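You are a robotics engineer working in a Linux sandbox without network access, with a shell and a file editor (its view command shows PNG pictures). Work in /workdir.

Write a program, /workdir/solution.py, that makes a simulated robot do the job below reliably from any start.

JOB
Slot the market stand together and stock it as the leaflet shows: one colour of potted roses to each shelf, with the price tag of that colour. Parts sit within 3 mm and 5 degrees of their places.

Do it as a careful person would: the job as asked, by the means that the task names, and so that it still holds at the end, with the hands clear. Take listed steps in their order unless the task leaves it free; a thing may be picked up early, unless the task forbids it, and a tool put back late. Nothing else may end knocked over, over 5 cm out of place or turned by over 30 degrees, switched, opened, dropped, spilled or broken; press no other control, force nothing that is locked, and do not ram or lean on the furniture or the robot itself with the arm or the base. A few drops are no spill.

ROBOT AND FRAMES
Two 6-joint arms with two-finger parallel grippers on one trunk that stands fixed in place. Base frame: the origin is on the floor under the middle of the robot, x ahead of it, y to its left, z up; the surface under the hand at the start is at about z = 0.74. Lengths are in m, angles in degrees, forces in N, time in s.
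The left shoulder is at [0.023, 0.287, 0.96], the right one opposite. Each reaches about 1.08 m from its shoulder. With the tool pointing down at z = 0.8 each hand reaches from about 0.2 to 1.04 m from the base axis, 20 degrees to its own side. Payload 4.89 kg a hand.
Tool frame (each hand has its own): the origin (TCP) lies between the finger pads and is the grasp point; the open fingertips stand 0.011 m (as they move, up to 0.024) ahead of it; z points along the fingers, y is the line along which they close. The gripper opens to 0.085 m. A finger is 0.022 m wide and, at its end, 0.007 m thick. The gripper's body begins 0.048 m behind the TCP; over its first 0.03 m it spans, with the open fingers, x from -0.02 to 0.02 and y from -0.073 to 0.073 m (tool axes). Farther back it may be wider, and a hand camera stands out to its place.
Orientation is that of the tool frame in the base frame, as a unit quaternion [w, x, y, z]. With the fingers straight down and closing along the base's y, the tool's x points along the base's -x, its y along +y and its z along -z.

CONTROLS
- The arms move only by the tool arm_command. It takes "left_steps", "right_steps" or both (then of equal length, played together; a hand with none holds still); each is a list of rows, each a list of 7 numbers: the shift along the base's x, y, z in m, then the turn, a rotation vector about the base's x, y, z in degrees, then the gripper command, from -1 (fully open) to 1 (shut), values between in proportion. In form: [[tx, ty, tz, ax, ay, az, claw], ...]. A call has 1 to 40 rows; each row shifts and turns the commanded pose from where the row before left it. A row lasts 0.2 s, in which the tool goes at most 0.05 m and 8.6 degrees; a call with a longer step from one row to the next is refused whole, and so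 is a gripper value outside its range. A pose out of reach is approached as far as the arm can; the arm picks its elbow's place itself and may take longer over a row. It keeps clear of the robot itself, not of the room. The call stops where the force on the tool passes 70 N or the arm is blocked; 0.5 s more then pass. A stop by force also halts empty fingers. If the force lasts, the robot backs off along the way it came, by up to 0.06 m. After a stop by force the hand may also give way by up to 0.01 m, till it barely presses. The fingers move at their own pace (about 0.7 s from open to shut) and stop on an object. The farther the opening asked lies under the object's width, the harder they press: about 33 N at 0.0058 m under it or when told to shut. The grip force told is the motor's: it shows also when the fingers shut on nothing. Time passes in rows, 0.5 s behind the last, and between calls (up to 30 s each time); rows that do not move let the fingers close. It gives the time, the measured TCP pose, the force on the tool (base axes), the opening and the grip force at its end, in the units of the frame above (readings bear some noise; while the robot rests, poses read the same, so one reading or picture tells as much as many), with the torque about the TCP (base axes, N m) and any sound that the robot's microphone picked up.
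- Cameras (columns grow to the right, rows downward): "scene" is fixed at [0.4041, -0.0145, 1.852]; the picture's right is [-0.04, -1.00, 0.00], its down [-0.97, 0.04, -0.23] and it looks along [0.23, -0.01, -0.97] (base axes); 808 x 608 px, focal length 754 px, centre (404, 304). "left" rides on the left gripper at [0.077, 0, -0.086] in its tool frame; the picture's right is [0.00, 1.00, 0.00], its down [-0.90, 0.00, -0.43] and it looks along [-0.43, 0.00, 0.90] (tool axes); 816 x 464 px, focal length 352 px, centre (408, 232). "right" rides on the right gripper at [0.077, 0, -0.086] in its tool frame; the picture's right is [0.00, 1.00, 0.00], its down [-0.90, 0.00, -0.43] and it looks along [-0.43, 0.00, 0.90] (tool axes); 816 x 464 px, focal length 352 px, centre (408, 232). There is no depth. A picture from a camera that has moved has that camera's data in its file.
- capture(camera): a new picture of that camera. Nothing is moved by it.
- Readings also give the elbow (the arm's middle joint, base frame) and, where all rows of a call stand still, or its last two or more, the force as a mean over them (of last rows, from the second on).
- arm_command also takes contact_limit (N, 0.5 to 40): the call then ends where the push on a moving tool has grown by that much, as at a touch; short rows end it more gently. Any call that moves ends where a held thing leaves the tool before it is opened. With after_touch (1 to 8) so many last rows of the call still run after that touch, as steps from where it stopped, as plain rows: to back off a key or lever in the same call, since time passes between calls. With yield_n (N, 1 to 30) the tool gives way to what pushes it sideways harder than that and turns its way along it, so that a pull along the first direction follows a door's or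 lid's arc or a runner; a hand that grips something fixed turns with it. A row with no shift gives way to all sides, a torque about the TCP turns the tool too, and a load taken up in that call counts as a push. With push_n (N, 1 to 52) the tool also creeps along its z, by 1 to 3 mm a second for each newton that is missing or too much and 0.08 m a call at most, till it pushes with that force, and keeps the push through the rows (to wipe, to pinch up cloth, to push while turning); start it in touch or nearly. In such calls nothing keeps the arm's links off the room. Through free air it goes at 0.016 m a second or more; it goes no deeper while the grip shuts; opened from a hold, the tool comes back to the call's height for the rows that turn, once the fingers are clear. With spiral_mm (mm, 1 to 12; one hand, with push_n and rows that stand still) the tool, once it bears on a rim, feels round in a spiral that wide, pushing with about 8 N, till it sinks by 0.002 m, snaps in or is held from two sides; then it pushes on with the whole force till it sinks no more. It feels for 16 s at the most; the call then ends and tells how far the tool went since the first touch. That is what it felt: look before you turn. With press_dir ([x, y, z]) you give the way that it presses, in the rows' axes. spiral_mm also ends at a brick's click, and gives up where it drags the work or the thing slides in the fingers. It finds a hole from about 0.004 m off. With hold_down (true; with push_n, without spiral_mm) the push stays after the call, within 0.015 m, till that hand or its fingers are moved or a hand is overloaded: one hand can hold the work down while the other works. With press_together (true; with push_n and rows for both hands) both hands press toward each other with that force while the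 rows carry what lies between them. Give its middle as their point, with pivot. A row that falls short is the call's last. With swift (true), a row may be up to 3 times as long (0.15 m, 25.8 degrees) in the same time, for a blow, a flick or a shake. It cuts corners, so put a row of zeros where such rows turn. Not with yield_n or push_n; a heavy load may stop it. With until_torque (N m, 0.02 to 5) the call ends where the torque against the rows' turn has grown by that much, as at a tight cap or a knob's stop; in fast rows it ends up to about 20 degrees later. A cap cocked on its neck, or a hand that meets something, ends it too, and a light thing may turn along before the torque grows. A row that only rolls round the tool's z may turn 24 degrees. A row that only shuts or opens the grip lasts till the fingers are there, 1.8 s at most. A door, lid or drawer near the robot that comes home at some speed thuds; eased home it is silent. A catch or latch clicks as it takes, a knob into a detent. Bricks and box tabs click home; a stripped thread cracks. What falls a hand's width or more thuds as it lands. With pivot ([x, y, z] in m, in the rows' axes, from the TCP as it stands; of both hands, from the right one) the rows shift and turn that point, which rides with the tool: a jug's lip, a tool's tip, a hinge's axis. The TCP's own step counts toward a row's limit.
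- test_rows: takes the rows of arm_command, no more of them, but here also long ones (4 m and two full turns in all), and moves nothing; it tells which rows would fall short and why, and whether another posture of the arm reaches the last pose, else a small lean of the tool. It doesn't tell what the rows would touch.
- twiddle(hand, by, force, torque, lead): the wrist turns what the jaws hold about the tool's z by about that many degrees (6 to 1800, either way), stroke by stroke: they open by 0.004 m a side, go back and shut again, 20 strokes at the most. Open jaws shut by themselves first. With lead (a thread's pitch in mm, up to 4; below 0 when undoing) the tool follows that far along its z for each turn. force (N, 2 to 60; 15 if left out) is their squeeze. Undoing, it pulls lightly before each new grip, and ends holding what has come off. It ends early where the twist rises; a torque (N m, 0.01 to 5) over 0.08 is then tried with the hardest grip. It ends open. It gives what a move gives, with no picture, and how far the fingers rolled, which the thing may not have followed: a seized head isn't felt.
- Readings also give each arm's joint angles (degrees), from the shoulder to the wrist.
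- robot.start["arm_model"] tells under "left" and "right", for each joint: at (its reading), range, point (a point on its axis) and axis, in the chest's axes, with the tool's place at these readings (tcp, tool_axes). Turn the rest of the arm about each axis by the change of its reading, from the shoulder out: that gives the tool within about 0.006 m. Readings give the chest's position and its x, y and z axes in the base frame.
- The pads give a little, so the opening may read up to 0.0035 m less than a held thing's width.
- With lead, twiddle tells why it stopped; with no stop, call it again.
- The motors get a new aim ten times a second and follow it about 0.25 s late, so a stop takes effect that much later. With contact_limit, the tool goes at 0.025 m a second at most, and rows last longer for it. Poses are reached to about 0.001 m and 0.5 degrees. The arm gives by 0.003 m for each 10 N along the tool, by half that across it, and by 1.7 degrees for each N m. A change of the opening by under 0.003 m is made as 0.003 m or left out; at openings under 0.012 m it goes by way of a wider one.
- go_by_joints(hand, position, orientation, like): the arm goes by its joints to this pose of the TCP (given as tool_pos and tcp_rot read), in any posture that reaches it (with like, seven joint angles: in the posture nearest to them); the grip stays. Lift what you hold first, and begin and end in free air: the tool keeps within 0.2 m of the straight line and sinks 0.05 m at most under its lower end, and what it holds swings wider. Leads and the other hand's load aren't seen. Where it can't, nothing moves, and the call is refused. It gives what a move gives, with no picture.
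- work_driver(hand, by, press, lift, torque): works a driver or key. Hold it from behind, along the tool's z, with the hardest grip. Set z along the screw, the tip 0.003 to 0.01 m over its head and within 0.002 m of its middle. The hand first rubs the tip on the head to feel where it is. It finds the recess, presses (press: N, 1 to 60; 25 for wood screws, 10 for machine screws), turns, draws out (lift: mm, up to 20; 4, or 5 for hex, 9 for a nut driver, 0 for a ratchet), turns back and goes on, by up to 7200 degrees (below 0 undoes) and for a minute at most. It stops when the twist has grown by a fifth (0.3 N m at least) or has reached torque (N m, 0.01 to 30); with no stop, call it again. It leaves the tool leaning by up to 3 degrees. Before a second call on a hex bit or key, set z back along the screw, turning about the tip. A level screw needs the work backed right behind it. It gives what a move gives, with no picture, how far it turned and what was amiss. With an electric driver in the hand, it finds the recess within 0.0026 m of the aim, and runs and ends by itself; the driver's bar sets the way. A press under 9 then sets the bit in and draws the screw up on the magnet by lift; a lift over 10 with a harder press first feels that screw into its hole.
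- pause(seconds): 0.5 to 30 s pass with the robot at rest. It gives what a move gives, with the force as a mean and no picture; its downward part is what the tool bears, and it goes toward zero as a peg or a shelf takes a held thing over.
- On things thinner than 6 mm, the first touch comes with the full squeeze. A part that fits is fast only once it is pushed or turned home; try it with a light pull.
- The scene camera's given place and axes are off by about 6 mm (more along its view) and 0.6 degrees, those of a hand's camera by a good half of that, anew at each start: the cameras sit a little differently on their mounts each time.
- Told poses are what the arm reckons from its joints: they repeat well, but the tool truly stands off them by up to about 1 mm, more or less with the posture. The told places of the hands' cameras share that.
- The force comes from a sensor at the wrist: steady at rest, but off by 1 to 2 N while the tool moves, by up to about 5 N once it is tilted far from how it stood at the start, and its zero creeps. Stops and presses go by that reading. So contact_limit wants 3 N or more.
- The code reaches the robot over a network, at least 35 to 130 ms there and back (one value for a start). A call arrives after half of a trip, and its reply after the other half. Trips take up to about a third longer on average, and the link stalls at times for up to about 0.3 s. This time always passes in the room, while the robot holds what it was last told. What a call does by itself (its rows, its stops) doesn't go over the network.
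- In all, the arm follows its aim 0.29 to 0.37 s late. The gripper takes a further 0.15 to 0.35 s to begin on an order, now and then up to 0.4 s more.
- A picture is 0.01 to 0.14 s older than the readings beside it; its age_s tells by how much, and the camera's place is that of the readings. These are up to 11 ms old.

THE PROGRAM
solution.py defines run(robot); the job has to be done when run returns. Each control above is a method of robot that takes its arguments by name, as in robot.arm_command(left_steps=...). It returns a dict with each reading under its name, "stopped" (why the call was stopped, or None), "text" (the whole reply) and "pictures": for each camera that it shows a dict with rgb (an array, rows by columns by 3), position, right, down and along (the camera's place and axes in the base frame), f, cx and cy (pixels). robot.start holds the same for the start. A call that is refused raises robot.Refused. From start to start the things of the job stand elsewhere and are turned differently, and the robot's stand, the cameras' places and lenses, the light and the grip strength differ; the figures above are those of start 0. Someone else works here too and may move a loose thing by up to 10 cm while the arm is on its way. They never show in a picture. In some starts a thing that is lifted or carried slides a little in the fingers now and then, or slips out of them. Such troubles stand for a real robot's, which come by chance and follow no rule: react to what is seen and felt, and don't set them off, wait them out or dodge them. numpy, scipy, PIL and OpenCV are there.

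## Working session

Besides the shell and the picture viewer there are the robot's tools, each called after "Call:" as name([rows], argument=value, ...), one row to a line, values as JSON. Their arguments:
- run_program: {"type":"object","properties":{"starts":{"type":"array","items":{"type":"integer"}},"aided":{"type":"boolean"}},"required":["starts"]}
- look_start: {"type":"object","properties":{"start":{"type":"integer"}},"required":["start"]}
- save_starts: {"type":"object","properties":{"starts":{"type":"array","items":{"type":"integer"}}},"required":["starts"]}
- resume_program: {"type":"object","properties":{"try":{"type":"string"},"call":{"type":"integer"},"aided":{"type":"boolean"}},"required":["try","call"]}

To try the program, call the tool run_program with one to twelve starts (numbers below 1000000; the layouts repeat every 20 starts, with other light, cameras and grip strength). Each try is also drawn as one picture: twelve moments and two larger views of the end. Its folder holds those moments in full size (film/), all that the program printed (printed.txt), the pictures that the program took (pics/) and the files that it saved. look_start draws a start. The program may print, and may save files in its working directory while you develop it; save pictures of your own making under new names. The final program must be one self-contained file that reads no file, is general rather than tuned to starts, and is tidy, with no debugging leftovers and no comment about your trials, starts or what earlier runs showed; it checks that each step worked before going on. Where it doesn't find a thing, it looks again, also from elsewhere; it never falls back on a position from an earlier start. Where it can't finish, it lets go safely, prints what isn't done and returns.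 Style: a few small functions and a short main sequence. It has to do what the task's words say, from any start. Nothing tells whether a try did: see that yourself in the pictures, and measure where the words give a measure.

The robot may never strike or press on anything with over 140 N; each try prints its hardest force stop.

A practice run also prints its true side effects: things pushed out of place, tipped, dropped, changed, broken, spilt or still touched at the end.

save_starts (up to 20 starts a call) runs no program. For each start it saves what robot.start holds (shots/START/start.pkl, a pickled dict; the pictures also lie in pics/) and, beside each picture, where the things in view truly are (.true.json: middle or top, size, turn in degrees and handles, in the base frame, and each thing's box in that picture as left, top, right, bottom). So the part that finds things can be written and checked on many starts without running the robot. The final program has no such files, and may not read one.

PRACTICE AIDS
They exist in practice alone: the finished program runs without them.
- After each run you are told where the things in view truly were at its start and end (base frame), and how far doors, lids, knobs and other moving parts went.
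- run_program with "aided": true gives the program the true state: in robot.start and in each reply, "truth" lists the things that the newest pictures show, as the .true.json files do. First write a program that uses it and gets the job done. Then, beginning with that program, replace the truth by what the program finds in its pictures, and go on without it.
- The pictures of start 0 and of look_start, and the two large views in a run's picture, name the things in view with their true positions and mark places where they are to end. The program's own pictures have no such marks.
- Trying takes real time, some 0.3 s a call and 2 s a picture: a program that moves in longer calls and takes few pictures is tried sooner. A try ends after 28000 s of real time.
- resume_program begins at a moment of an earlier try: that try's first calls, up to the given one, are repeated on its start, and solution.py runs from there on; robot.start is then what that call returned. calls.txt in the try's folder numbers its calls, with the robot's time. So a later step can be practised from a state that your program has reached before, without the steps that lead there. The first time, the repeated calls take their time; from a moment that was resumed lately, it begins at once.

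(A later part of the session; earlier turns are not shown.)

```bash
cd /workdir; cat src/60_steps.py
```

```text
# ---------------------------------------------------------------- choosing a hand and a grasp

PICK_LOOK = 60
HARD = 9
Plan = namedtuple('Plan', 'cost hand pose twin grasp goal', defaults=[None] * 5)


def lookout(kind, seat):
    """The tool's pose over a seat from which the camera sees both the held thing and the stand."""
    aside, height = kind.lookout
    return shift(*aside * seat[:2, 0], kind.depth + height) @ seat


def early(grasp, held):
    """How far over its seat a thing is let go, so that the fingertips stay above their floor."""
    return max(grasp.floor - lowest(finger_boxes(grasp.opening), inv(held)).min(), 0)


def strain(hand, pose, above, gap, cloud, ground):
    """How awkward it is to come to a pose with this opening and to leave it; infinite if the arm can't."""
    ease = hand.ease(pose, cloud)
    if ease < 4 or (ease := min(ease, hand.ease(above))) < 4:
        return np.inf
    boxes = gripper_boxes(gap)
    swept = [raised(pose, h) for h in (0, 0.01, 0.025, 0.05, 0.09)] + [pose @ at(z=-20), pose @ at(z=-45)]
    swept += [raised(above, h) for h in (0, 0.04, 0.1)]
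    room = min(clearance(boxes, swept, cloud), *(lowest(boxes, pose) - np.where(boxes[:, 2, 1] > 0, ground, TRAY)))
    return max(25 - ease, 0) / 10 + max(5 - room / MM, 0) / 2 + max(-room / MM, 0) * 2


def plan(room, kind, poses, goals, grasps):
    """The easiest way to bring one of the things at these poses to one of the goals."""
    def from_above(T):
        return T[2, 2] < 0.05 and abs(T[2, 1]) < 0.45

    options, strains, clouds = [], {}, [room.cloud(but=pose) for pose in poses]
    for (k, pose), twin, grasp in itertools.product(enumerate(poses), kind.twins, grasps):
        start = pose @ twin @ grasp.pose
        if from_above(start) and early(grasp, inv(grasp.pose)) < kind.depth * 0.65:
            cost = grasp.cost + 4 * sum(np.abs(start - snag).max() < 0.3 and distance(start[:3, 3], snag[:3, 3]) < 0.015
                                        for snag in room.snags)
            for hand, goal in itertools.product(room.hands, goals):
                across = max(0, -hand.side * (pose[1, 3] - room.stand[1, 3])) / 0.1
                turning = np.arccos(np.clip(np.sum((pose @ twin * goal)[:3, :3]) / 2 - 0.5, -1, 1)) / np.pi
                options.append((Plan(cost + across + turning, hand, pose, twin, grasp, goal), k))
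    best = Plan(np.inf)
    for option, k in sorted(options, key=lambda pair: pair[0].cost):
        cost, hand, pose, twin, grasp, goal = option
        start, end = pose @ twin @ grasp.pose, raised(goal @ grasp.pose, early(grasp, inv(grasp.pose)))
        ground = TRAY if apply(pose, kind.shape.points)[:, 2].min() > TRAY - 4 * MM else TABLE
        for T, above, floor in ((start, start @ at(z=-PICK_LOOK), ground), (end, lookout(kind, end), TRAY)):
            key = hand, k, *(T[:3] * 500).round().flat
            if cost < min(best.cost, 3 * HARD) and key not in strains:
                strains[key] = strain(hand, T, above, grasp.opening, clouds[k], floor)
            cost += strains.get(key, np.inf)
        if cost < min(best.cost, 3 * HARD):
            best = option._replace(cost=cost)
    return best


# ---------------------------------------------------------------- picking and placing

RINGS = [(0, 0)] + disc(0, 0, 1.2 * MM, 6) + disc(0, 0, 2.3 * MM, 9)


def pick(room, kind, choice):
    """Look at the thing once more and take it. Returns the hand."""
    _, hand, pose, twin, grasp, _ = choice
    spot, hand.grasp = middle(kind.shape, pose), grasp
    hand.grip(grasp.opening, wait=False)
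    view = room.look_from(hand, pose @ twin @ grasp.pose @ at(z=-PICK_LOOK))
    room.forget(kind, spot, MM)
    room.snags.append(pose @ twin @ grasp.pose)
    seen = kind.confirm(view, pose, room.things())
    if seen is None:
        raise Trouble('it is not where it was', spot)
    target, advance = seen @ twin @ grasp.pose, finger_reach(grasp.width) - finger_reach(grasp.opening)
    if hand.go(target @ at(z=8 - PICK_LOOK), target, pace=0.005, contact_limit=5):
        if (inv(hand.pose) @ target)[2, 3] > grasp.spare + MM:
            hand.go(target @ at(z=-PICK_LOOK))
            raise Trouble('the fingers met something', spot)
        hand.go(hand.aim @ shift(z=-advance))
    hand.grip(max(grasp.width - kind.squeeze, 0))
    hand.load, hand.origin, hand.held = kind, seen @ twin, inv(grasp.pose)
    hand.held[[0, 2], 3] = (inv(hand.pose) @ hand.origin)[[0, 2], 3]
    if not hand.holds():
        hand.release()
        raise Trouble('the fingers did not close on it', spot)
    room.snags.pop()
    if on_tray(pose) and kind.shape is ROSE:
        room.vacant[ROSE].append(shift(*seen[:3, 3]))
    if on_tray(pose) and kind.shape is SIDE:
        room.vacant[TAG] += [seen @ at(0, y, 0, spin=90) for y in FOOT_SLOT_Y]
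        room.vacant[ROSE].append(shift(*seen[:3, 3] + 0.022 * unit(room.stand[:3, 3] - seen[:3, 3])))
    return hand


def on_tray(pose):
    return pose[2, 2] > 0.99 and abs(pose[2, 3] - TRAY) < MM


def lay_down(room, hand, goal):
    """Set the held thing down at a pose on the tray."""
    kind, target = hand.load, goal @ inv(hand.held)
    room.travel(hand, raised(target, 0.035))
    with contextlib.suppress(Trouble):
        insert(hand, target)
    hand.release()
    room.loose[kind].append(goal)


def rearrange(room, kind):
    """Move a rose or tag that is hard to take to a free place: upright, or else lying handily. Tells whether it did."""
    places = room.vacant.get(kind.shape, [])
    for pose in sorted(room.loose[kind], key=on_tray):
        cloud = room.cloud(but=pose)
        gaps = [cloud.query(middle(kind.shape, T))[0] for T in places]
        free = [places[k] for k in np.argsort(gaps)[-4:] if gaps[k] > 0.03]
        if not free or on_tray(pose) and any(distance(pose[:3, 3], T[:3, 3]) < 5 * MM for T in places):
            continue
        upright = [T @ twin for T in free for twin in kind.twins]
        choice = plan(room, kind, [pose], upright, kind.regrasps)
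        if choice.cost > HARD:
            lying = (T @ rest for rest in kind.lying for T in free)
            handy = (T for T in lying if plan(room, kind, [T], upright, kind.regrasps).cost < HARD - 2)
            choice = min(choice, plan(room, kind, [pose], list(itertools.islice(handy, 4)), kind.regrasps), key=lambda c: c.cost)
        if choice.cost < HARD + 3:
            lay_down(room, pick(room, kind, choice), choice.goal)
            return True
    return False


def fetch(room, kind, goal):
    """Take a thing for this goal; one that is in its way comes first. Returns the hand that holds it."""
    if not room.loose[kind]:
        room.seek([kind])
    for _ in range(3):
        blocking = [T for T in room.loose[kind] if distance(middle(kind.shape, T), middle(kind.shape, goal)) < 0.04]
        choice = plan(room, kind, blocking or room.loose[kind], [goal], kind.grasps)
        if choice.cost < HARD or not rearrange(room, kind):
            break
    if choice.hand is None:
        raise Trouble('it is out of reach' if room.loose[kind] else 'it is not to be seen')
    return pick(room, kind, choice)


def line_up(room, hand, place):
    """Look at the held thing and the stand in one picture. Returns the tool's pose with the thing in its place."""
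    kind = hand.load
    view = room.look_from(hand, lookout(kind, room.stand @ place @ inv(hand.held)))
    held = kind.in_hand(view, hand.held)
    if held is None:
        raise Trouble('it has shifted in the fingers')
    hand.held = held
    room.sight_stand([view], (kind.shape, view.tool @ held))
    return room.stand @ place @ inv(held)


def insert(hand, seat):
    """Lower the held thing into its seat. Where it catches, try round about with light taps for the way in."""
    kind, stop = hand.load, early(hand.grasp, hand.held)
    over = at_height(seat, hand.aim[2, 3] - 3 * MM)
    if hand.go(over, raised(seat, kind.depth + 4 * MM), pace=0.005, contact_limit=5):
        raise Trouble('it met something on the way down')
    for _ in range(4):
        hand.go(raised(seat, stop or -1.5 * MM), pace=0.0025, contact_limit=4)
        height = hand.pose[2, 3] - seat[2, 3]
        if height < max(kind.slack, stop + 1.5 * MM):
            return
        for x, y in RINGS:
            over = shift(x, y, height + MM) @ seat
            hand.go(at_height(hand.aim, over[2, 3]), over, raised(over, -3.4 * MM))
            if hand.pose[2, 3] - seat[2, 3] < height - 1.5 * MM:
                seat = shift(x, y) @ seat
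                break
        else:
            break
    raise Trouble('it does not go in')


def put(room, hand, place):
    """Bring the held thing into its place and let go; after a miss, look again."""
    for tries_left in (2, 1, 0):
        try:
            insert(hand, line_up(room, hand, place))
            return hand.release()
        except Trouble as trouble:
            if not (hand.load and tries_left):
                raise
            if trouble.spot is not None:
                room.sight_stand(room.circle(trouble.spot))


def verify(room, kind, place, views):
    """Count a step as done if the views show the thing in its place. One that sits badly there is noted as loose."""
    room.sight_stand(views, (kind.shape, room.stand @ place))
    goal = room.stand @ place
    room.forget(kind, middle(kind.shape, goal), 0.02)
    seen = kind.over_seat(views, goal, room.things())
    if seen is not None and distance(apply(seen, kind.marks), apply(goal, kind.marks)).max() < 3 * MM:
        room.built.append((kind, place))
        return True
    if seen is not None and kind not in ROSES.values():
        room.loose[kind].append(seen)
    return False


def check(room, kind, hand, place):
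    """Look at the thing just set in."""
    goal = room.stand @ place
    if kind.colour == 'wood':
        target = shift(*room.stand[:2, 3], goal[2, 3] + 0.15 + 0.08 * (kind is SIDE_BOARD)) @ turn('y', 10) @ DOWN
    else:
        target = raised(hand.aim, 0.04)
    if not verify(room, kind, place, [room.look_from(hand, target)]):
        raise Trouble('it does not sit in its place', middle(kind.shape, goal))


def recover(room, kind, place, spot):
    """After a mishap, put back what is held and look at the spot: the thing may even be in its place."""
    for hand in room.hands:
        if hand.load:
            spot = middle(hand.load.shape, hand.origin)
            lay_down(room, hand, hand.origin)
            room.forget(kind, spot, MM)
    if spot is not None:
        views = room.circle(spot)
        if distance(spot[:2], room.stand[:2, 3]) < 0.17:
            verify(room, kind, place, views)
        room.rescan(views, spot, [kind])
        room.seek([kind])


def set_in(room, kind, place):
    """Do one step of the leaflet, trying again after a mishap. Tells whether it is done."""
    spot = None
    for tries_left in reversed(range(7)):
        try:
            recover(room, kind, place, spot)
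            if tries_left and not room.filled(place):
                hand = fetch(room, kind, room.stand @ place)
                put(room, hand, place)
                check(room, kind, hand, place)
            break
        except Trouble as trouble:
            print(f'{kind.name}: {trouble}')
            spot = None if room.filled(place) else trouble.spot
    return room.filled(place)


def review(room):
    """Look at the stand from all round, and take off the list whatever is no longer in its place."""
    views = room.circle(room.stand[:3, 3])
    for kind, place in room.built[len(FRAME):]:
        room.built = [step for step in room.built if step[1] is not place]
        verify(room, kind, place, views)


def withdraw(room):
    """Set down anything still held, take the hands clear and tell what is not done."""
    for hand in room.hands:
        with contextlib.suppress(Trouble, room.robot.Refused):
            if hand.load:
                hand.go(at_height(hand.aim, TRAY), pace=0.005, contact_limit=4)
                hand.release()
            room.park(hand)
    for kind, _ in room.undone():
        print('not done:', kind.name)


def run(robot):
    room = Room(robot)
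    try:
        room.explore()
        if all(set_in(room, kind, place) for kind, place in FRAME):
            for _ in range(2):
                if [set_in(room, kind, place) for kind, place in room.undone()]:
                    review(room)
    except (Trouble, robot.Refused) as trouble:
        print('stopped:', trouble)
    withdraw(room)
```

```bash
cd /workdir; cat src/40_kinds.py src/50_room.py
```

```text
# ---------------------------------------------------------------- the kinds of things, and how each is seen and held

AREA = (0.40, 1.05), (-0.80, 0.70)
NEARBY = 0.13
Grasp = namedtuple('Grasp', 'cost pose width opening spare floor')


def grasps(frames, tilts, bites, width, opening, least, floor=-99):
    """Ways to take a thing, as poses of the tool in its frame. Frames and bites come the best first; lengths in mm.

    The fingers close along a frame's y onto its origin, and the tool is tilted about that line. The tips go past it
    by a bite, or by `least` if something stops them. Over the thing's seat they must stay above `floor`.
    """
    return [Grasp(0.3 * i + abs(tilt) / 25 + j, frame @ turn('y', tilt) @ DOWN @ shift(z=bite * MM - finger_reach(width * MM)),
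                  *np.array([width, opening, bite - least, floor]) * MM)
            for (i, frame), tilt, (j, bite) in itertools.product(enumerate(frames), tilts, enumerate(bites))]


class Board:
    """A flat part of the kit, known by its edges.

    It is laid out with its origin at height `rest`, and `faces` are its turns when it lies flat. It looks the same when
    turned by its `twins`. It goes `depth` into its seat, and has found its way in when it is under `slack` over it.
    """

    colour, sure, squeeze, lookout = 'wood', 0.56, 6 * MM, (0.05, 0.08)

    def __init__(self, name, shape, rest, faces=(), twins=(), depth=0, slack=0, holds=()):
        self.name, self.shape, self.rest, self.faces, self.twins = name, shape, rest, faces, [SAME, *twins]
        self.depth, self.slack, self.grasps, self.marks = depth * MM, slack * MM, holds, shape.points

    def _fit(self, views, guess, spread, others, **options):
        views = best_views(views, apply(guess, self.shape.points))
        return fit(views, self.shape, guess, spread, self.colour, others, **options)

    def _guesses(self, views, rests, area, count):
        return search(views, self.shape, rests, area, self.colour, count)

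    def _sure(self, fits):
        return [T for share, T in sorted(fits, key=lambda pair: -pair[0]) if share > self.sure]

    def find(self, views, others, area=AREA):
        """Poses, the surest first, at which the views show such a thing as it was laid out."""
        guesses = self._guesses(views, [shift(z=self.rest)], area, 8)
        return [at_height(T, self.rest) for T in self._sure(self._fit(views, T, (5, 5, 1, 0, 0, 3), others) for T in guesses)]

    def find_near(self, views, others, spot):
        """Poses of such things near a spot: as laid out, lying flat, or leaning."""
        area = np.add.outer(spot[:2], (-NEARBY, NEARBY))
        yield from self.find(views, others, area)
        level = [resting(self.shape, face, z) for face in self.faces for z in np.arange(TABLE, TRAY + 0.05, 0.009)]
        leaning = [resting(self.shape, turn('xy', (roll, pitch)) @ face, z) for face in self.faces for z in (TABLE, TRAY)
                   for roll in (0, -9, 9, -20, 20) for pitch in (0, -4, 4, -8, 8, -13, 13, -19, 19)]
        for rests in (level, leaning):
            yield from self._sure(self._fit(views, T, (5, 5, 5, 4, 4, 3), others, reaches=(12, 8, 5, 3, 2, 2))
                                  for T in self._guesses(views, rests, area, 16))

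    def confirm(self, view, guess, others):
        """The thing's pose, if the view shows it about where it was; else None."""
        share, T = self._fit([view], guess, (2, 2, 0.5, 0, 0, 1), others)
        return at_height(T, guess[2, 3]) if share > 0.5 else None

    def over_seat(self, views, seat, others):
        """The thing's pose, if the views show it in its seat or somewhat over it; else None."""
        fits = [self._fit(views, raised(seat, height), (1, 1, 2, 1, 1, 1), others) for height in (0, 5 * MM, 10 * MM)]
        share, T = surest((share + 0.05 * (k == 0), T) for k, (share, T) in enumerate(fits))
        return T if share > 0.5 else None

    def in_hand(self, view, held):
        """The thing's pose in the tool's frame, which is `held` unless it has slid; None if it is not seen there."""
        def sighted(slide, spread):
            return self._fit([view], view.tool @ shift(*slide) @ held, spread, (), frame=view.tool)

        share, T = sighted((0, 0, 0), (0.6, 0.5, 0.3, 0.3, 0.3, 0.7))
        if share < 0.9:
            ways = [(0, 0, 1), -view.tool[2, :3] * (1, 0, 1)][:1 + (view.tool[2, 2] > -0.95)]
            slid = surest(sighted(np.multiply(way, far * MM), (2, 0.5, 2, 0.4, 3, 0.7)) for way in ways for far in range(0, 24, 3))
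            share, T = slid if slid[0] > share + 0.1 else (share, T)
        return inv(view.tool) @ T if share > 0.45 else None


class Sign(Board):
    """The sign. Only its short ends tell its place along its length."""

    def _guesses(self, views, rests, area, count):
        return [T @ at(x) for T in super()._guesses(views, rests, area, count) for x in (0, -14, 14)]


class Tag(Board):
    """A price tag: a coloured plate round a white label. It is taken by its ends, as the sign stands close behind it."""

    sure, squeeze, lookout, lying = 0.5, 3 * MM, (0, 0.035), []
    regrasps = grasps([at(z=22), at(z=22, spin=180)], (0, -15, 15, -30, 30), (8,), 3, 16, 2)
    border = np.array([(x, 0, z) for x in (-15.7, -8, 0, 8, 15.7) for z in (3.4, 14, 25.6) if abs(x) > 8 or z != 14]) * MM
    label = np.array([(x, 0, z) for x in (-11, 11) for z in (9, 21)]) * MM

    def __init__(self, colour):
        super().__init__(colour + ' tag', TAG, TRAY, twins=[turn('z', 180)], depth=10, slack=6.5, holds=(
            grasps([at(z=22, spin=90), at(z=22, spin=-90)], (0, -15, 15, -30), (6, 2), 36, 41, 1, floor=21)
            + grasps([at(z=16, spin=-90), at(z=16, spin=90)], (90,), (1.5,), 36, 43, 0, floor=1)))
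        self.colour = colour

    def _tone(self, views, T, points, colour):
        tones = np.concatenate([view.sample(colour, view.project(apply(T, points))) for view in views])
        return np.nansum(tones) / max(np.sum(~np.isnan(tones)), 1)

    def _fit(self, views, guess, spread, others, **options):
        """As for any board, but a tag counts only in its own colour."""
        share, T = super()._fit(views, guess, spread, others, **options)
        views = best_views(views, apply(T, self.border))
        tones = {colour: self._tone(views, T, self.border, colour) for colour in TINTS}
        return share * (tones.pop(self.colour) > max(tones.values()) + 0.1), T

    def find_near(self, views, others, spot):
        """Poses of such a tag near a spot, turned in any way."""
        for point in spots(views, self.colour, (15, 0), (30, 25)):
            guesses = [shift(*point) @ turn('xz', (lean, yaw)) @ at(z=-14) for lean in range(0, 121, 30) for yaw in range(0, 360, 10)]
            guesses.sort(key=lambda T: self._tone(views, T, self.label, self.colour) - self._tone(views, T, self.border, self.colour))
            yield from self._sure(self._fit(views, T, (3, 3, 3, 12, 12, 8), others) for T in guesses[:12])[:1]
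        yield from self.find(views, others, np.add.outer(spot[:2], (-NEARBY, NEARBY)))


class Rose:
    """A potted rose, known by its coloured head and white pot. It is taken gently by the pot's collar."""

    shape, squeeze, depth, slack, lookout = ROSE, 3 * MM, 18 * MM, 15.5 * MM, (0, 0.035)
    marks, twins = np.array([(0, 0, 0), (0, 0, ROSE_HEAD)]), [turn('z', yaw) for yaw in range(0, 360, 18)]
    fallen = [turn('yz', (lean, yaw)) for lean in (90, 60) for yaw in range(0, 360, 4)]
    lying = [resting(ROSE, turn('zyz', (90, -90, yaw)), 0) for yaw in (0, -40, 40, -80, 80)]
    regrasps = grasps([at(z=22, spin=90)], (0, -25, 25, -42, 50, -70, 70, -90, 90, -110, 110), (11, 5), 32, 42, 1)
    grasps = (grasps([at(z=22, spin=spin) for spin in (90, -90, 54, 126)], (0, -20, 20), (11, 5), 32, 42, 1, floor=19.5)
              + grasps([at(z=22, spin=spin) for spin in (90, -90)], (-42, 50), (5,), 32, 42, 1, floor=19.5))

    def __init__(self, colour):
        self.name, self.colour = colour + ' rose', colour

    def _heads(self, views):
        return spots(views, self.colour, (11.5, 10), (18.5, 17.5))

    def find(self, views, others):
        """Poses at which the views show such a rose standing on a tray."""
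        return [shift(*head[:2], TRAY) for head in self._heads(views) if abs(head[2] - ROSE_HEAD - TRAY) < 5 * MM]

    def find_near(self, views, others, spot):
        """Poses of such roses near a spot: standing, leaning or lying."""
        for head in self._heads(views):
            if distance(head[:2], spot[:2]) < NEARBY:
                upright = abs(head[2] - ROSE_HEAD - TRAY) < 4 * MM
                T = shift(*head) @ (SAME if upright else self._attitude(views, head)) @ shift(z=-ROSE_HEAD)
                gap = min(apply(T, self.shape.points)[:, 2].min() - (TABLE, TRAY), key=abs)
                yield raised(T, -gap) if abs(gap) < 5 * MM else T

    def _attitude(self, views, head):
        """The turn about its head at which a fallen pot stands out bright in the views; none if it does nowhere."""
        axes, scores = np.array([T[:3, 2] for T in self.fallen]), []
        for view in views:
            span = np.linspace(-50, 50, 51) * MM * view.f / distance(head, view.eye)
            pixels = view.project(head) + np.array(list(itertools.product(span, span)))
            white = view.sample('white', pixels)
            rays, white = view.rays(pixels[~np.isnan(white)]), white[~np.isnan(white)]
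            to_head, to_collar, to_pot = (np.linalg.norm(np.cross((head - back * MM * axes - view.eye)[:, None], rays), axis=2) / MM
                                          for back in (0, 16, 28))
            beyond = np.minimum(to_collar - 15, to_pot - 12)
            inside, around = (beyond < 0) & (to_head > 17), (beyond > 3) & (beyond < 9) & (to_head > 20)
            if len(white) > 1600:
                scores.append(contrast(inside @ white / (inside.sum(1) + 5), (around @ white ** 2 / (around.sum(1) + 1)) ** 0.5, 'white'))
        score = np.mean(scores or [0 * axes[:, 0]], axis=0)
        return self.fallen[score.argmax()] if score.max() > 0.32 or head[2] < TABLE + 0.026 else SAME

    def confirm(self, view, guess, others):
        """The guess, shifted level to where the view shows a head; None if none is near."""
        head, weights = apply(guess, (0, 0, ROSE_HEAD)), np.array([1, 1, 6])
        misses = [view.eye - head + ray * ((head - view.eye) @ (ray * weights)) / (ray @ (ray * weights))
                  for ray, size in patches(view, self.colour) if 9 * MM < size[1] * distance(head, view.eye) < 18 * MM]
        best = min(misses, key=np.linalg.norm, default=None)
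        return None if best is None or np.linalg.norm(best) > 5 * MM else shift(*best[:2]) @ guess

    def over_seat(self, views, seat, others):
        """The rose's pose, if the views show its head about where it is due; else None."""
        seen = [T for T in (self.confirm(view, seat, others) for view in views) if T is not None]
        return np.median(seen, axis=0) if seen else None

    def in_hand(self, view, held):
        return held


FOOT_BOARD = Board('foot', FOOT, TRAY)
SIDE_BOARD = Board('side', SIDE, TRAY, [turn('y', 90), turn('y', -90)], depth=12, slack=2.5, holds=(
    grasps([at(0, 29, 90, spin=90)], (0, -15, 15, -30), (10,), 6, 20, 4)
    + grasps([at(0, POST_Y, 130, spin) for spin in (0, 180)], (90, -90), (3,), 26, 38, 0)))
SHELF_BOARD = Board('shelf', SHELF, TRAY + 0.012, [SAME], [at(z=6) @ turn('x', 180)], depth=8, slack=1.8, holds=(
    grasps([at(x, 0, 3, spin) for x in (0, -40, 40) for spin in (0, 180)], (0, -15, 15, -30, 30), (12, 3), 45, 58, 0)))
SIGN_BOARD = Sign('sign', SIGN, TRAY, [turn('x', 90)], [turn('z', 180)], depth=24, slack=2.5, holds=(
    grasps([at(spin=spin) @ at(-48, 0, 30) for spin in (0, 180)], (0, -15, 15, -30, 30), (10,), 6, 20, 2)
    + grasps([at(z=24) @ turn('zx', (spin, 90)) for spin in (0, 180)], (0,), (3,), 48, 56, 0)))
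COLOURS = 'purple', 'red', 'yellow'
ROSES = {colour: Rose(colour) for colour in COLOURS}
TAGS = {colour: Tag(colour) for colour in COLOURS}

# The leaflet's steps in their order: each thing, and its place in the frame of the foot.
SHELVES = [at(0, y, z) for y, z in zip(STEP_Y, STEP_Z)]
FRAME = [(SIDE_BOARD, at(x)) for x in (-SIDE_X, SIDE_X)] + [(SHELF_BOARD, T) for T in SHELVES] \
    + [(SIGN_BOARD, at(0, POST_Y, POST_Z - 24))]
STOCK = [step for colour, shelf in zip(COLOURS, SHELVES[::-1])
         for step in [(ROSES[colour], shelf @ at(x, 0, -12)) for x in HOLE_X] + [(TAGS[colour], shelf @ at(TAG_X, 0, 6))]]
KINDS = list(dict.fromkeys(kind for kind, _ in FRAME + STOCK))


# ---------------------------------------------------------------- the table as a whole

STATIONS = ((0.56, 0.24), (0.72, 0.36), (0.77, 0.20)), ((0.54, 0.42), (0.74, 0.52), (0.60, 0.55), (0.66, 0.05))
CIRCLING = (0, 0, 0.32), (-45, 15, 0.27), (-100, 0, 0.27), (0, 25, 0.30), (55, 5, 0.27)
LENS_SPREAD = (3.5, 3.5, 7, 0.4, 0.4, 0.4)
HIGH, LOW = 0.21, 0.07


def clearance(boxes, poses, cloud):
    """The least distance, negative inside, from a cloud's points to boxes that ride with the tool through these poses."""
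    least = 0.1
    for T in poses:
        local = apply(inv(T), cloud.data[distance(cloud.data, T[:3, 3]) < 0.3])[:, None]
        least = np.maximum(boxes[..., 0] - local, local - boxes[..., 1]).max(2).min(initial=least)
    return least


class Room:
    """What is known of the table, and the ways to learn more and to move over it.

    `stand` is the foot's pose and `built` lists the leaflet's steps that are done. `loose` has the poses of all other
    things, `vacant` the free places on the tray for a rose or tag, and `snags` the tool's poses at which a grasp failed.
    """

    def __init__(self, robot):
        self.robot = robot
        self.left, self.right = self.hands = Hand(robot, 'left'), Hand(robot, 'right')
        self.stand, self.built, self.loose = None, [], {kind: [] for kind in KINDS}
        self.vacant, self.snags, self.headroom = {ROSE: [], TAG: []}, [], HIGH

    def known(self):
        """Every known thing's kind and pose."""
        seated = [] if self.stand is None else [(kind, self.stand @ T) for kind, T in [(FOOT_BOARD, SAME)] + self.built]
        return seated + [(kind, T) for kind, poses in self.loose.items() for T in poses]

    def things(self, but=None):
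        return [(kind.shape, T) for kind, T in self.known() if T is not but]

    def cloud(self, but=None):
        return cKDTree(np.vstack([np.zeros((0, 3))] + [apply(T, shape.points) for shape, T in self.things(but)]))

    def filled(self, place):
        return any(place is other for _, other in self.built)

    def undone(self):
        return [(kind, place) for kind, place in FRAME + STOCK if not self.filled(place)]

    def lacks(self, kind):
        """Whether fewer loose things of this kind are known than the leaflet still needs."""
        return len(self.loose[kind]) < sum(other is kind for other, _ in self.undone())

    def note(self, kind, poses):
        """Take in newly seen things of a kind, as long as some are missing."""
        for T in poses:
            if not any(other is kind and overlap(kind.shape, T, pose) for other, pose in self.known()):
                self.loose[kind].append(T)
            if not self.lacks(kind):
                return

    def forget(self, kind, spot, radius):
        self.loose[kind] = [T for T in self.loose[kind] if distance(middle(kind.shape, T), spot) > radius]

    # ---- moving

    def park(self, hand):
        spot = shift(0.42, hand.side * 0.35, 1.1) @ DOWN
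        if distance(hand.aim[:3, 3], spot[:3, 3]) > 0.02:
            self._cross(hand, spot)

    def travel(self, hand, target):
        """Take a hand to a pose, over everything on the way, with the other one parked."""
        self.park(self.left if hand is self.right else self.right)
        self._cross(hand, target)

    def _cross(self, hand, target):
        boxes, cloud = gripper_boxes(max(hand.gap, WIDE * (1 - hand.claw) / 2)), self.cloud()
        if hand.load:
            load = apply(hand.held, hand.load.shape.points)
            boxes = np.vstack([boxes, [np.c_[load.min(0), load.max(0) + (0, 0, 0.015)]]])
        hang = max(T[2, 3] - lowest(boxes, T).min() for T in (hand.aim, target))
        for inward in (0, 0.04, 0.08, 0.12, 0):
            for height in TRAY + hang + np.arange(self.headroom, 0.24, 0.015):
                ends = [raised(T, max(height - T[2, 3], 0)) for T in (hand.aim, target)]
                way = [ends[0], *(shift(y=-hand.side * inward) @ T for T in ends), ends[1]]
                poses = [ends[0]] + [T for leg in zip(way, way[1:]) for T in hand.path(*leg, 0.025)]
                if clearance(boxes, poses, cloud) > 0.012:
                    break
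            if all(hand.outmost(T) < max(hand.bound, *map(hand.outmost, ends)) + MM for T in poses[::2]):
                break
        if stopped := hand.go(*way, target):
            self.headroom = HIGH
            raise Trouble(f'the {hand.name} arm {stopped}')

    # ---- looking

    def look_from(self, hand, target):
        self.travel(hand, target)
        return hand.look()

    def tour(self, hand, targets):
        """Views from these poses; an empty gripper is opened out of the camera's way."""
        views = []
        for target in targets:
            self.travel(hand, target)
            if not hand.load:
                hand.grip(WIDE)
            views.append(hand.look())
        return views

    def overview(self, hand, stations):
        """Views of the hand's side of the table from high up; they also show where the table ends."""
        views = []
        for x, y in stations:
            target = shift(x, hand.side * y, 1.08) @ turn('y', 10) @ DOWN
            for view in self.tour(hand, [target] * int(hand.ease(target) > 5)):
                hand.bound = max(hand.bound, table_end(view, hand.side) + 0.005)
                views.append(view)
        return views

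    def viewpoints(self, hand, spot):
        """Poses from which this hand can look at a spot from all round."""
        cloud, boxes, chosen = self.cloud(), gripper_boxes(WIDE), []
        for yaw, lean, reach in CIRCLING:
            targets = (viewpoint(spot, reach + farther, hand.side * yaw, lean + more)
                       for more in (0, 10, 20) for farther in (0, 0.04, 0.08, 0.12))
            chosen += itertools.islice((T for T in targets if lowest(boxes, T).min() > TRAY + 0.06
                                        and clearance(boxes, [T], cloud) > 0.02 and hand.ease(T, cloud) > 8), 1)
        return chosen

    def circle(self, spot):
        """Close views of a spot, taken by the hand that gets more of them."""
        spot = np.r_[spot[:2], TRAY]
        hands = self.hands if spot[1] > self.stand[1, 3] + 0.12 else self.hands[::-1]
        hand, targets = max(((hand, self.viewpoints(hand, spot)) for hand in hands), key=lambda pair: min(len(pair[1]), 4))
        if len(targets) < 2:
            raise Trouble('no camera gets near the place')
        return self.tour(hand, targets)

    # ---- finding things

    def calibrate(self, hand):
        """Find the foot, and learn the camera's mounting error by looking at it from all round."""
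        views = []
        for stations in STATIONS * 2:
            views += self.overview(hand, stations)
            for foot in FOOT_BOARD.find(sorted(views, key=lambda view: abs(view.eye[1]))[:1], ())[:1]:
                views += self.tour(hand, self.viewpoints(hand, foot[:3, 3]))
                for chosen, reaches in ((views[-5:], (14, 10, 6, 3, 2)), (views, (4, 3, 2))):
                    share, foot = fit(chosen, FOOT, foot, (10, 10, 3, 0, 0, 2), reaches=reaches, lens_spread=LENS_SPREAD)
                if share > 0.7:
                    toward = self.right.chain.points[0] - foot[:3, 3]
                    self.stand = at_height(foot, TRAY) @ turn('z', 180 * (foot[:3, 1] @ toward > 0))
                    return views
                hand.lens[:], views = 0, []
        raise Trouble(f'the {hand.name} camera gives no clear view of the foot')

    def explore(self):
        """Find the foot and all parts. The foot looks the same both ways round: its front is taken toward the right arm."""
        self.take_stock(self.calibrate(self.left) + self.calibrate(self.right))
        self.seek(KINDS)
        self.headroom = LOW

    def take_stock(self, views):
        for kind in filter(self.lacks, KINDS):
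            self.note(kind, kind.find(views, self.things()))

    def rescan(self, views, spot, kinds):
        """From close views of a spot, note afresh the roses there and any missing thing of these kinds."""
        for rose in ROSES.values():
            self.forget(rose, np.r_[spot[:2], TRAY + 0.02], NEARBY - 0.03)
        for kind in filter(self.lacks, dict.fromkeys([*ROSES.values(), *kinds])):
            self.note(kind, kind.find_near(views, self.things(), spot))

    def stray(self, view, colour, visited):
        """A spot at which the view shows this colour where nothing of it is known; None if there is none."""
        known = [middle(kind.shape, T) for kind, T in self.known() if kind.colour == colour] + visited
        for ray, size in patches(view, colour, least=20):
            spot = view.eye + ray * (TRAY + 0.02 - view.eye[2]) / ray[2]
            if all(low < v < high for v, (low, high) in zip(spot, AREA)) and 9 * MM < size[0] * distance(spot, view.eye) < 0.04 \
                    and all(np.linalg.norm(np.cross(point - view.eye, ray)) > 0.028 for point in known):
                return spot
        return None

    def seek(self, kinds):
        """Look from more and more places, and follow up patches of colour, until nothing of these kinds is missing."""
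        visited = []
        for hand, stations in [(None, ())] + list(itertools.product(self.hands[::-1], STATIONS)):
            if not any(map(self.lacks, kinds)):
                return
            if hand:
                views = self.overview(hand, stations)
                self.take_stock(views)
            else:
                for arm in self.hands:
                    self.park(arm)
                views = [View(self.robot.capture(camera='scene')['pictures']['scene'])]
            for kind, view in itertools.product(kinds, views):
                while kind.colour in TINTS and self.lacks(kind) and len(visited) < 8 \
                        and (spot := self.stray(view, kind.colour, visited)) is not None:
                    visited.append(spot)
                    with contextlib.suppress(Trouble):
                        self.rescan(self.circle(spot), spot, TAGS.values())

    def sight_stand(self, views, *others):
        """Correct the stand's pose. With several views, look for it round about if it has been moved."""
        frame = Group([(FOOT, SAME)] + [(kind.shape, T) for kind, T in self.built if kind.colour == 'wood'])
        others = [*others] + [(kind.shape, self.stand @ T) for kind, T in self.built if kind.colour != 'wood']
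        share, T = fit(views, frame, self.stand, (3, 3, 1, 0, 0, 1), others=others)
        if share < 0.6 and len(views) > 1:
            guesses = search(views, frame, [shift(z=TRAY)], np.add.outer(self.stand[:2, 3], (-NEARBY, NEARBY)))
            guesses = [guess @ turn('z', 180 * (guess[:3, 0] @ T[:3, 0] < 0)) for guess in guesses]
            share, T = surest([(share, T)] + [fit(views, frame, guess, (5, 5, 1, 0, 0, 3)) for guess in guesses])
        if share < 0.5:
            raise Trouble('the stand is not where it was', self.stand[:3, 3])
        self.stand = at_height(T, TRAY)
```

```bash
cd /workdir; cat src/10_geometry.py src/30_hand.py
```

```text
import contextlib
import itertools
from collections import namedtuple

import cv2
import numpy as np
from scipy.spatial import cKDTree
from scipy.spatial.transform import Rotation

MM = 0.001
TABLE = 0.74
TRAY = TABLE + 0.018


# ---------------------------------------------------------------- poses

def shift(x=0.0, y=0.0, z=0.0):
    T = np.eye(4)
    T[:3, 3] = x, y, z
    return T


def turn(axis, degrees):
    T = np.eye(4)
    T[:3, :3] = Rotation.from_euler(axis, degrees, degrees=True).as_matrix()
    return T


def at(x=0.0, y=0.0, z=0.0, spin=0.0):
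    """The pose at a point given in mm, turned about z."""
    return shift(x * MM, y * MM, z * MM) @ turn('z', spin)


def nudge(six):
    """The pose for a shift (m) and a rotation vector (degrees)."""
    T = shift(*six[:3])
    T[:3, :3] = Rotation.from_rotvec(six[3:], degrees=True).as_matrix()
    return T


def as_six(T):
    return np.r_[T[:3, 3], Rotation.from_matrix(T[:3, :3]).as_rotvec(degrees=True)]


def step_to(a, b):
    """The shift and the turn, in the base's axes, that take pose a to pose b."""
    return np.r_[b[:3, 3] - a[:3, 3], as_six(b @ inv(a))[3:]]


def stepped(T, step):
    return shift(*T[:3, 3]) @ nudge(step) @ shift(*-T[:3, 3]) @ T


def raised(T, height):
    return shift(z=height) @ T


def at_height(T, z):
    return raised(T, z - T[2, 3])


def apply(T, points):
    return np.asarray(points, float) @ T[:3, :3].T + T[:3, 3]


def middle(shape, T):
    return apply(T, (shape.points.min(0) + shape.points.max(0)) / 2)


def resting(shape, T, z):
    """The pose, turned as T is, in which a shape rests at this height with its middle over the origin."""
    return shift(*-middle(shape, T)[:2], z - apply(T, shape.points)[:, 2].min()) @ T


def overlap(shape, a, b):
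    """Whether a shape at two poses shares so much of its edges that both must be one thing."""
    return np.mean(cKDTree(apply(a, shape.points)).query(apply(b, shape.points))[0] < 5 * MM) > 0.35


def distance(a, b):
    return np.linalg.norm(np.subtract(a, b), axis=-1)


def unit(v):
    return v / np.maximum(np.linalg.norm(v, axis=-1, keepdims=True), 1e-12)


inv = np.linalg.inv
SAME, DOWN = np.eye(4), turn('y', 180)


# ---------------------------------------------------------------- shapes of the kit (mm)

def box(u0, u1, v0, v1):
    return [(u0, v0), (u1, v0), (u1, v1), (u0, v1)]


def slot(u, v, du, dv):
    return box(u - du / 2, u + du / 2, v - dv / 2, v + dv / 2)[::-1]


def disc(u, v, radius, count=28):
    return [(u + radius * np.cos(a), v + radius * np.sin(a)) for a in np.arange(count) * 2 * np.pi / count]


def rounded(du, dv, radius):
    corners = [(1, 1), (-1, 1), (-1, -1), (1, -1)]
    return [(su * (du / 2 - radius) + radius * np.cos(a), sv * (dv / 2 - radius) + radius * np.sin(a))
            for k, (su, sv) in enumerate(corners) for a in np.linspace(k, k + 1, 5) * np.pi / 2]


class Plate:
    """A part cut from sheet: an outline and holes in the sheet's (u, v), between two depths w.

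    `axes` names the part's axes that u, v and w run along. Cut edges are dark and faces are light;
    `pale` tells which stretches of the outline are light as well. `labels` lie on both faces and count as dark.
    """

    def __init__(self, rings, depths, axes='xyz', pale=lambda u, v: False, labels=(), pitch=2.5):
        rings = [np.array(ring, float) * MM for ring in rings]
        self.depths = np.array(depths, float) * MM
        self.basis = np.eye(3)[['xyz'.index(a) for a in axes]]
        self.starts = np.vstack(rings)
        self.ends = np.vstack([np.roll(ring, -1, 0) for ring in rings])
        rows = [row for ring in rings for row in self._edge_samples(ring, pale, pitch * MM)]
        rows += [(point, tangent, face, face, inward, -inward, (True, False)) for label in labels
                 for point, tangent, face, _, inward, _, _ in self._edge_samples(np.array(label) * MM, pale, pitch * MM)
                 if face[2]]
        vectors = np.array([row[:6] for row in rows]) @ self.basis
        self.points, self.tangents = vectors[:, 0], vectors[:, 1]
        self.normals, self.inwards = vectors[:, 2:4], vectors[:, 4:6]
        self.light = np.array([row[6] for row in rows])

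    def _edge_samples(self, ring, pale, pitch):
        """Points on the edges, each with its tangent and the normal, inward way and tone of its two faces."""
        w = np.array([0.0, 0.0, 1.0])
        corners = np.c_[ring, np.zeros(len(ring))]
        for a, b, c in zip(corners, np.roll(corners, -1, 0), np.roll(corners, -2, 0)):
            t, t2, length = unit(b - a), unit(c - b), np.linalg.norm(b - a)
            out, tone = np.cross(t, w), pale(*(a + b)[:2] / 2 / MM)
            count = int(np.clip(length / pitch, 1, 8 + length / (4 * pitch)))
            for s, (depth, up) in itertools.product((np.arange(count) + 1) / (count + 1), zip(self.depths, (-1, 1))):
                yield a + s * (b - a) + depth * w, t, up * w, out, -out, -up * w, (True, tone)
            if t @ t2 < 0.5:
                for s in (0.35, 0.5, 0.65):
                    depth = self.depths @ (s, 1 - s)
                    yield b + depth * w, w, out, np.cross(t2, w), -t, t2, (tone, pale(*(b + c)[:2] / 2 / MM))

    def hides(self, eye, points):
        """Which points the part hides from the eye; all in the part's frame."""
        eye, points = self.basis @ eye, points @ self.basis.T
        ray = points - eye
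        reach = 1 - 0.6 * MM / np.linalg.norm(ray, axis=1)
        span = (self.depths - eye[2]) / np.where(np.abs(ray[:, 2:]) < 1e-9, 1e-9, ray[:, 2:])
        near, far = np.maximum(span.min(1), 0), np.minimum(span.max(1), reach)
        covered = np.zeros(len(points), bool)
        through = near < far
        p = (eye[:2] + ray[:, :2] * near[:, None])[through, None]
        d = (ray[:, :2] * (far - near)[:, None])[through, None]
        a, e = self.starts - p, self.ends - self.starts
        det = d[..., 0] * e[:, 1] - d[..., 1] * e[:, 0] + 1e-18
        along_ray = (a[..., 0] * e[:, 1] - a[..., 1] * e[:, 0]) / det
        along_edge = (a[..., 0] * d[..., 1] - a[..., 1] * d[..., 0]) / det
        met = (along_edge >= 0) & (along_edge < 1) & (along_ray > 0)
        covered[through] = (met.sum(1) % 2 == 1) | (met & (along_ray < 1)).any(1)
        return covered


class Group:
    """Several parts, each with its pose, taken as one rigid shape."""

    def __init__(self, parts):
        self.parts = parts
        self.points = np.vstack([apply(T, shape.points) for shape, T in parts])
        self.tangents, self.normals, self.inwards = (
            np.vstack([getattr(shape, name) @ T[:3, :3].T for shape, T in parts])
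            for name in ('tangents', 'normals', 'inwards'))
        self.light = np.vstack([shape.light for shape, _ in parts])

    def hides(self, eye, points):
        return hidden(self.parts, eye, points)


def hidden(things, eye, points):
    """Which points any of the things, each a shape with its pose, hides from the eye."""
    covered = np.zeros(len(points), bool)
    for shape, T in things:
        covered[~covered] = shape.hides(apply(inv(T), eye), apply(inv(T), points[~covered]))
    return covered


SIDE_X = 110
FOOT_SLOT_Y = (-50, 50)
STEP_Y, STEP_Z = (-62, -12, 38), (26, 62, 98)
POST_Y, POST_Z = 76, 170
HOLE_X, TAG_X = (-74, -21, 32), 78


def side_outline():
    ring = [(-87, 0)]
    for y in FOOT_SLOT_Y:
        ring += [(y - 15, 0), (y - 15, -12), (y + 15, -12), (y + 15, 0)]
    ring += [(89, 0), (89, POST_Z), (POST_Y + 3.1, POST_Z), (POST_Y + 3.1, POST_Z - 14), (POST_Y - 3.1, POST_Z - 14),
             (POST_Y - 3.1, POST_Z), (63, POST_Z)]
    for y, z in zip(STEP_Y[::-1], STEP_Z[::-1]):
        ring += [(y + 25, z), (y + 10, z), (y + 10, z + 6.5), (y - 10, z + 6.5), (y - 10, z), (y - 25, z)]
    return ring


def sign_top(x):
    return 36 + 12 * np.sqrt(1 - (x / 126) ** 2)


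def sign_outline():
    ring = [(-126, 0)]
    for x in (-SIDE_X, SIDE_X):
        ring += [(x - 3.2, 0), (x - 3.2, 10), (x + 3.2, 10), (x + 3.2, 0)]
    return ring + [(126, 0)] + [(x, sign_top(x)) for x in np.linspace(126, -126, 29)]


def on_side_tab(u, v):
    return v < -1 or any(abs(u - y) < 11 and v > z + 1 for y, z in zip(STEP_Y, STEP_Z))


FOOT = Plate([rounded(256, 196, 8)] + [slot(x, y, 6.2, 30.2) for x in (-SIDE_X, SIDE_X) for y in FOOT_SLOT_Y], (-18, 0))
SIDE = Plate([side_outline()], (-3, 3), 'yzx', on_side_tab)
SHELF = Plate([rounded(252, 45, 4), slot(-SIDE_X, 0, 6.5, 20.5), slot(SIDE_X, 0, 6.5, 20.5), slot(TAG_X, 0, 20.3, 3.3)]
              + [disc(x, 0, 13.9)[::-1] for x in HOLE_X], (0, 6))
SIGN = Plate([sign_outline()], (-3, 3), 'xzy')
TAG = Plate([box(-18, 18, 0, 28)], (-1.5, 1.5), 'xzy', lambda u, v: True, [slot(0, 15, 26.6, 16.4)], pitch=1.5)
ROSE = Group([(Plate([disc(0, 0, radius, 16)], heights), SAME)
              for radius, heights in ((12, (0, 10)), (16, (18, 26)), (14.5, (35, 45)))])
ROSE_HEAD = 38 * MM


# ---------------------------------------------------------------- arms

LINK_RADIUS = 0.07
WIDE = 0.085
STILL = np.zeros(6)


class Trouble(Exception):
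    """A step that did not work. `spot` is the place to look at before trying again."""

    def __init__(self, text, spot=None):
        super().__init__(text)
        self.spot = spot


class Chain:
    """An arm's kinematics, for telling beforehand whether it reaches a pose and where its joints then are."""

    def __init__(self, model, start):
        chest = shift(*start['chest position'])
        chest[:3, :3] = np.transpose(start['chest axes'])
        used = [k for k, axis in enumerate(model['axis']) if any(axis)]
        self.home, self.limits = np.array(model['at'])[used], np.array(model['range'])[used]
        self.limits[2, 0], self.limits[4] = 10, (15, 165)  # short of a straight elbow and a straight wrist
        self.points = apply(chest, model['point'])[used]
        self.axes = unit(np.array(model['axis'])[used] @ chest[:3, :3].T)
        self.tool = shift(*model['tcp'])
        self.tool[:3, :3] = Rotation.from_matrix(np.transpose(model['tool_axes'])).as_matrix()
        self.tool = chest @ self.tool

    def forward(self, angles):
        """The tool's pose at these joint angles, and the joints' places and axes."""
        T, points, axes = np.eye(4), [], []
        turns = Rotation.from_rotvec(self.axes * (angles - self.home)[:, None], degrees=True).as_matrix()
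        for point, axis, R in zip(self.points, self.axes, turns):
            points.append(apply(T, point))
            axes.append(T[:3, :3] @ axis)
            joint = shift(*(point - R @ point))
            joint[:3, :3] = R
            T = T @ joint
        return T @ self.tool, np.array(points), np.array(axes)

    def solve(self, target):
        """Joint angles for a pose, in the arm's present posture; None if it is out of reach."""
        angles = self.home.copy()
        for _ in range(30):
            T, points, axes = self.forward(angles)
            error = np.r_[target[:3, 3] - T[:3, 3], Rotation.from_matrix(target[:3, :3] @ T[:3, :3].T).as_rotvec()]
            if np.abs(error).max() < 2e-4:
                angles[-1] = (angles[-1] + 180) % 360 - 180
                return angles
            J = np.hstack([np.cross(axes, T[:3, 3] - points), axes]).T
            step = np.degrees(J.T @ np.linalg.solve(J @ J.T + 1e-4 * np.eye(6), error))
            angles += step * min(1, 30 / max(np.abs(step[:-1]).max(), 1))
        return None


class Hand:
    """One arm with its gripper and camera.

    `aim` is the commanded pose, which the arm follows in coarse steps. `bound` is how far out to its side the table
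    is known to go; a wall may stand beyond. `load` is the kind of thing in the fingers, `origin` and `grasp` where
    and how it was taken, and `held` its pose in the tool's frame.
    """

    def __init__(self, robot, name):
        self.robot, self.name, self.side = robot, name, 1 if name == 'left' else -1
        self.chain = Chain(robot.start['arm_model'][name], robot.start)
        self.lens, self.claw = np.zeros(6), -1.0
        self.load = self.origin = self.grasp = self.held = None
        self.bound = (self.side * self.chain.points[:, 1]).max() + LINK_RADIUS
        self._read(robot.start)
        self.aim = self.pose

    def _read(self, reply):
        w, x, y, z = reply[self.name + '_tcp_rot']
        self.pose = shift(*reply[self.name + '_tool_pos'])
        self.pose[:3, :3] = Rotation.from_quat([x, y, z, w]).as_matrix()
        self.gap = reply[self.name + '_finger_gap']

    def _links(self, angles):
        joints = self.chain.forward(angles)[1][2:]
        return np.linspace(joints[:-1], joints[1:], 8).reshape(-1, 3)

    def outmost(self, target):
        """How far out to its side the arm comes at a pose."""
        angles = self.chain.solve(target)
        arm = 0 if angles is None else (self.side * self._links(angles)[:, 1]).max() + LINK_RADIUS
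        return max(arm, -lowest(BODY_BOXES, target, (0, -self.side, 0)).min())

    def ease(self, target, cloud=None):
        """The least room, in degrees, that the joints have left at a pose.

        It is negative where the pose is out of reach, or takes the arm past the bound, to the table, to the trunk,
        to where the other hand is parked or into the cloud.
        """
        angles = self.chain.solve(target)
        if angles is None:
            return -1.0
        links = self._links(angles)
        inboard = any(((links[:, 0] < x) & (self.side * links[:, 1] < y)).any() for x, y in ((0.24, 0.2), (0.54, -0.15)))
        crowded = cloud is not None and cloud.query(links)[0].min() < LINK_RADIUS
        if inboard or crowded or links[:, 2].min() < TABLE + 0.06 or self.outmost(target) > self.bound:
            return -1.0
        return min(*(angles - self.chain.limits[:, 0]), *(self.chain.limits[:, 1] - angles))

    def path(self, a, b, pace):
        """The poses, row by row, on the straight line from a to b; in a wide turn the joints move evenly."""
        stops = [a, b]
        if np.linalg.norm(step_to(a, b)[3:]) > 40:
            ends = self.chain.solve(a), self.chain.solve(b)
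            if ends[0] is not None and ends[1] is not None:
                for share in (0.25, 0.5, 0.75):
                    stops.insert(-1, self.chain.forward(ends[0] + share * (ends[1] - ends[0]))[0])
                    stops[-2][:3, 3] = (a + share * (b - a))[:3, 3]
        poses = []
        for start, end in zip(stops, stops[1:]):
            leg = step_to(start, end)
            count = int(np.ceil(max(np.linalg.norm(leg[:3]) / pace, np.linalg.norm(leg[3:]) / 8.4) - 1e-6))
            poses += [stepped(start, leg * (k + 1) / count) for k in range(count)]
        return poses

    def send(self, steps, **options):
        """Play rows of shifts and turns with the present grip. Returns why the call was stopped, if it was."""
        for k in range(0, len(steps), 40):
            rows = [[*map(float, step), self.claw] for step in steps[k:k + 40]]
            reply = self.robot.arm_command(**{self.name + '_steps': rows}, **options)
            self._read(reply)
            for step in steps[k:k + 40]:
                self.aim = stepped(self.aim, step)
            lag = step_to(self.aim, self.pose)
            astray = reply['stopped'] or np.linalg.norm(lag[:3]) > 5 * MM
            self.aim = self.pose if astray else stepped(self.aim, lag * (0.15 if len(steps) > 6 and not options else 0))
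            if self.load and not self.holds():
                spot, self.load = middle(self.load.shape, self.pose @ self.held), None
                raise Trouble('it slipped out of the fingers', spot)
            if reply['stopped']:
                return reply['stopped']
        return None

    def go(self, *targets, pace=0.045, **options):
        """Move through the poses, `pace` metres a row at most, and stand for a row at each."""
        steps = []
        for a, b in zip((self.aim, *targets), targets):
            poses = [a] + self.path(a, b, pace)
            steps += [step_to(*pair) for pair in zip(poses, poses[1:])] + [STILL] * (len(poses) > 1)
        return self.send(steps, **options)

    def grip(self, gap, wait=True):
        """Set the opening, now or with the next move."""
        claw = float(np.clip(1 - 2 * gap / WIDE, -1, 1))
        changed, self.claw = claw != self.claw, claw
        if changed and wait:
            self.send([STILL])

    def holds(self):
        return -self.load.squeeze / 2 < self.gap - self.grasp.width < 2.5 * MM

    def release(self):
        """Let go and draw the fingers back."""
        self.load = None
        self.grip(self.grasp.opening)
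        self.go(self.aim @ at(z=-35), pace=0.012)

    def look(self):
        return View(self.robot.capture(camera=self.name)['pictures'][self.name], self.lens, self.pose[:3, 3], self.gap)


def viewpoint(point, reach, yaw, lean):
    """The tool pose whose camera looks at a point from this far; `lean` tips the view toward the horizon."""
    tool = turn('z', yaw) @ turn('y', -lean) @ DOWN
    camera = tool @ CAMERA_MOUNT
    return shift(*(point - reach * camera[:3, 2] - camera[:3, 3])) @ turn('z', yaw) @ at(30) @ turn('y', -lean) @ DOWN
```

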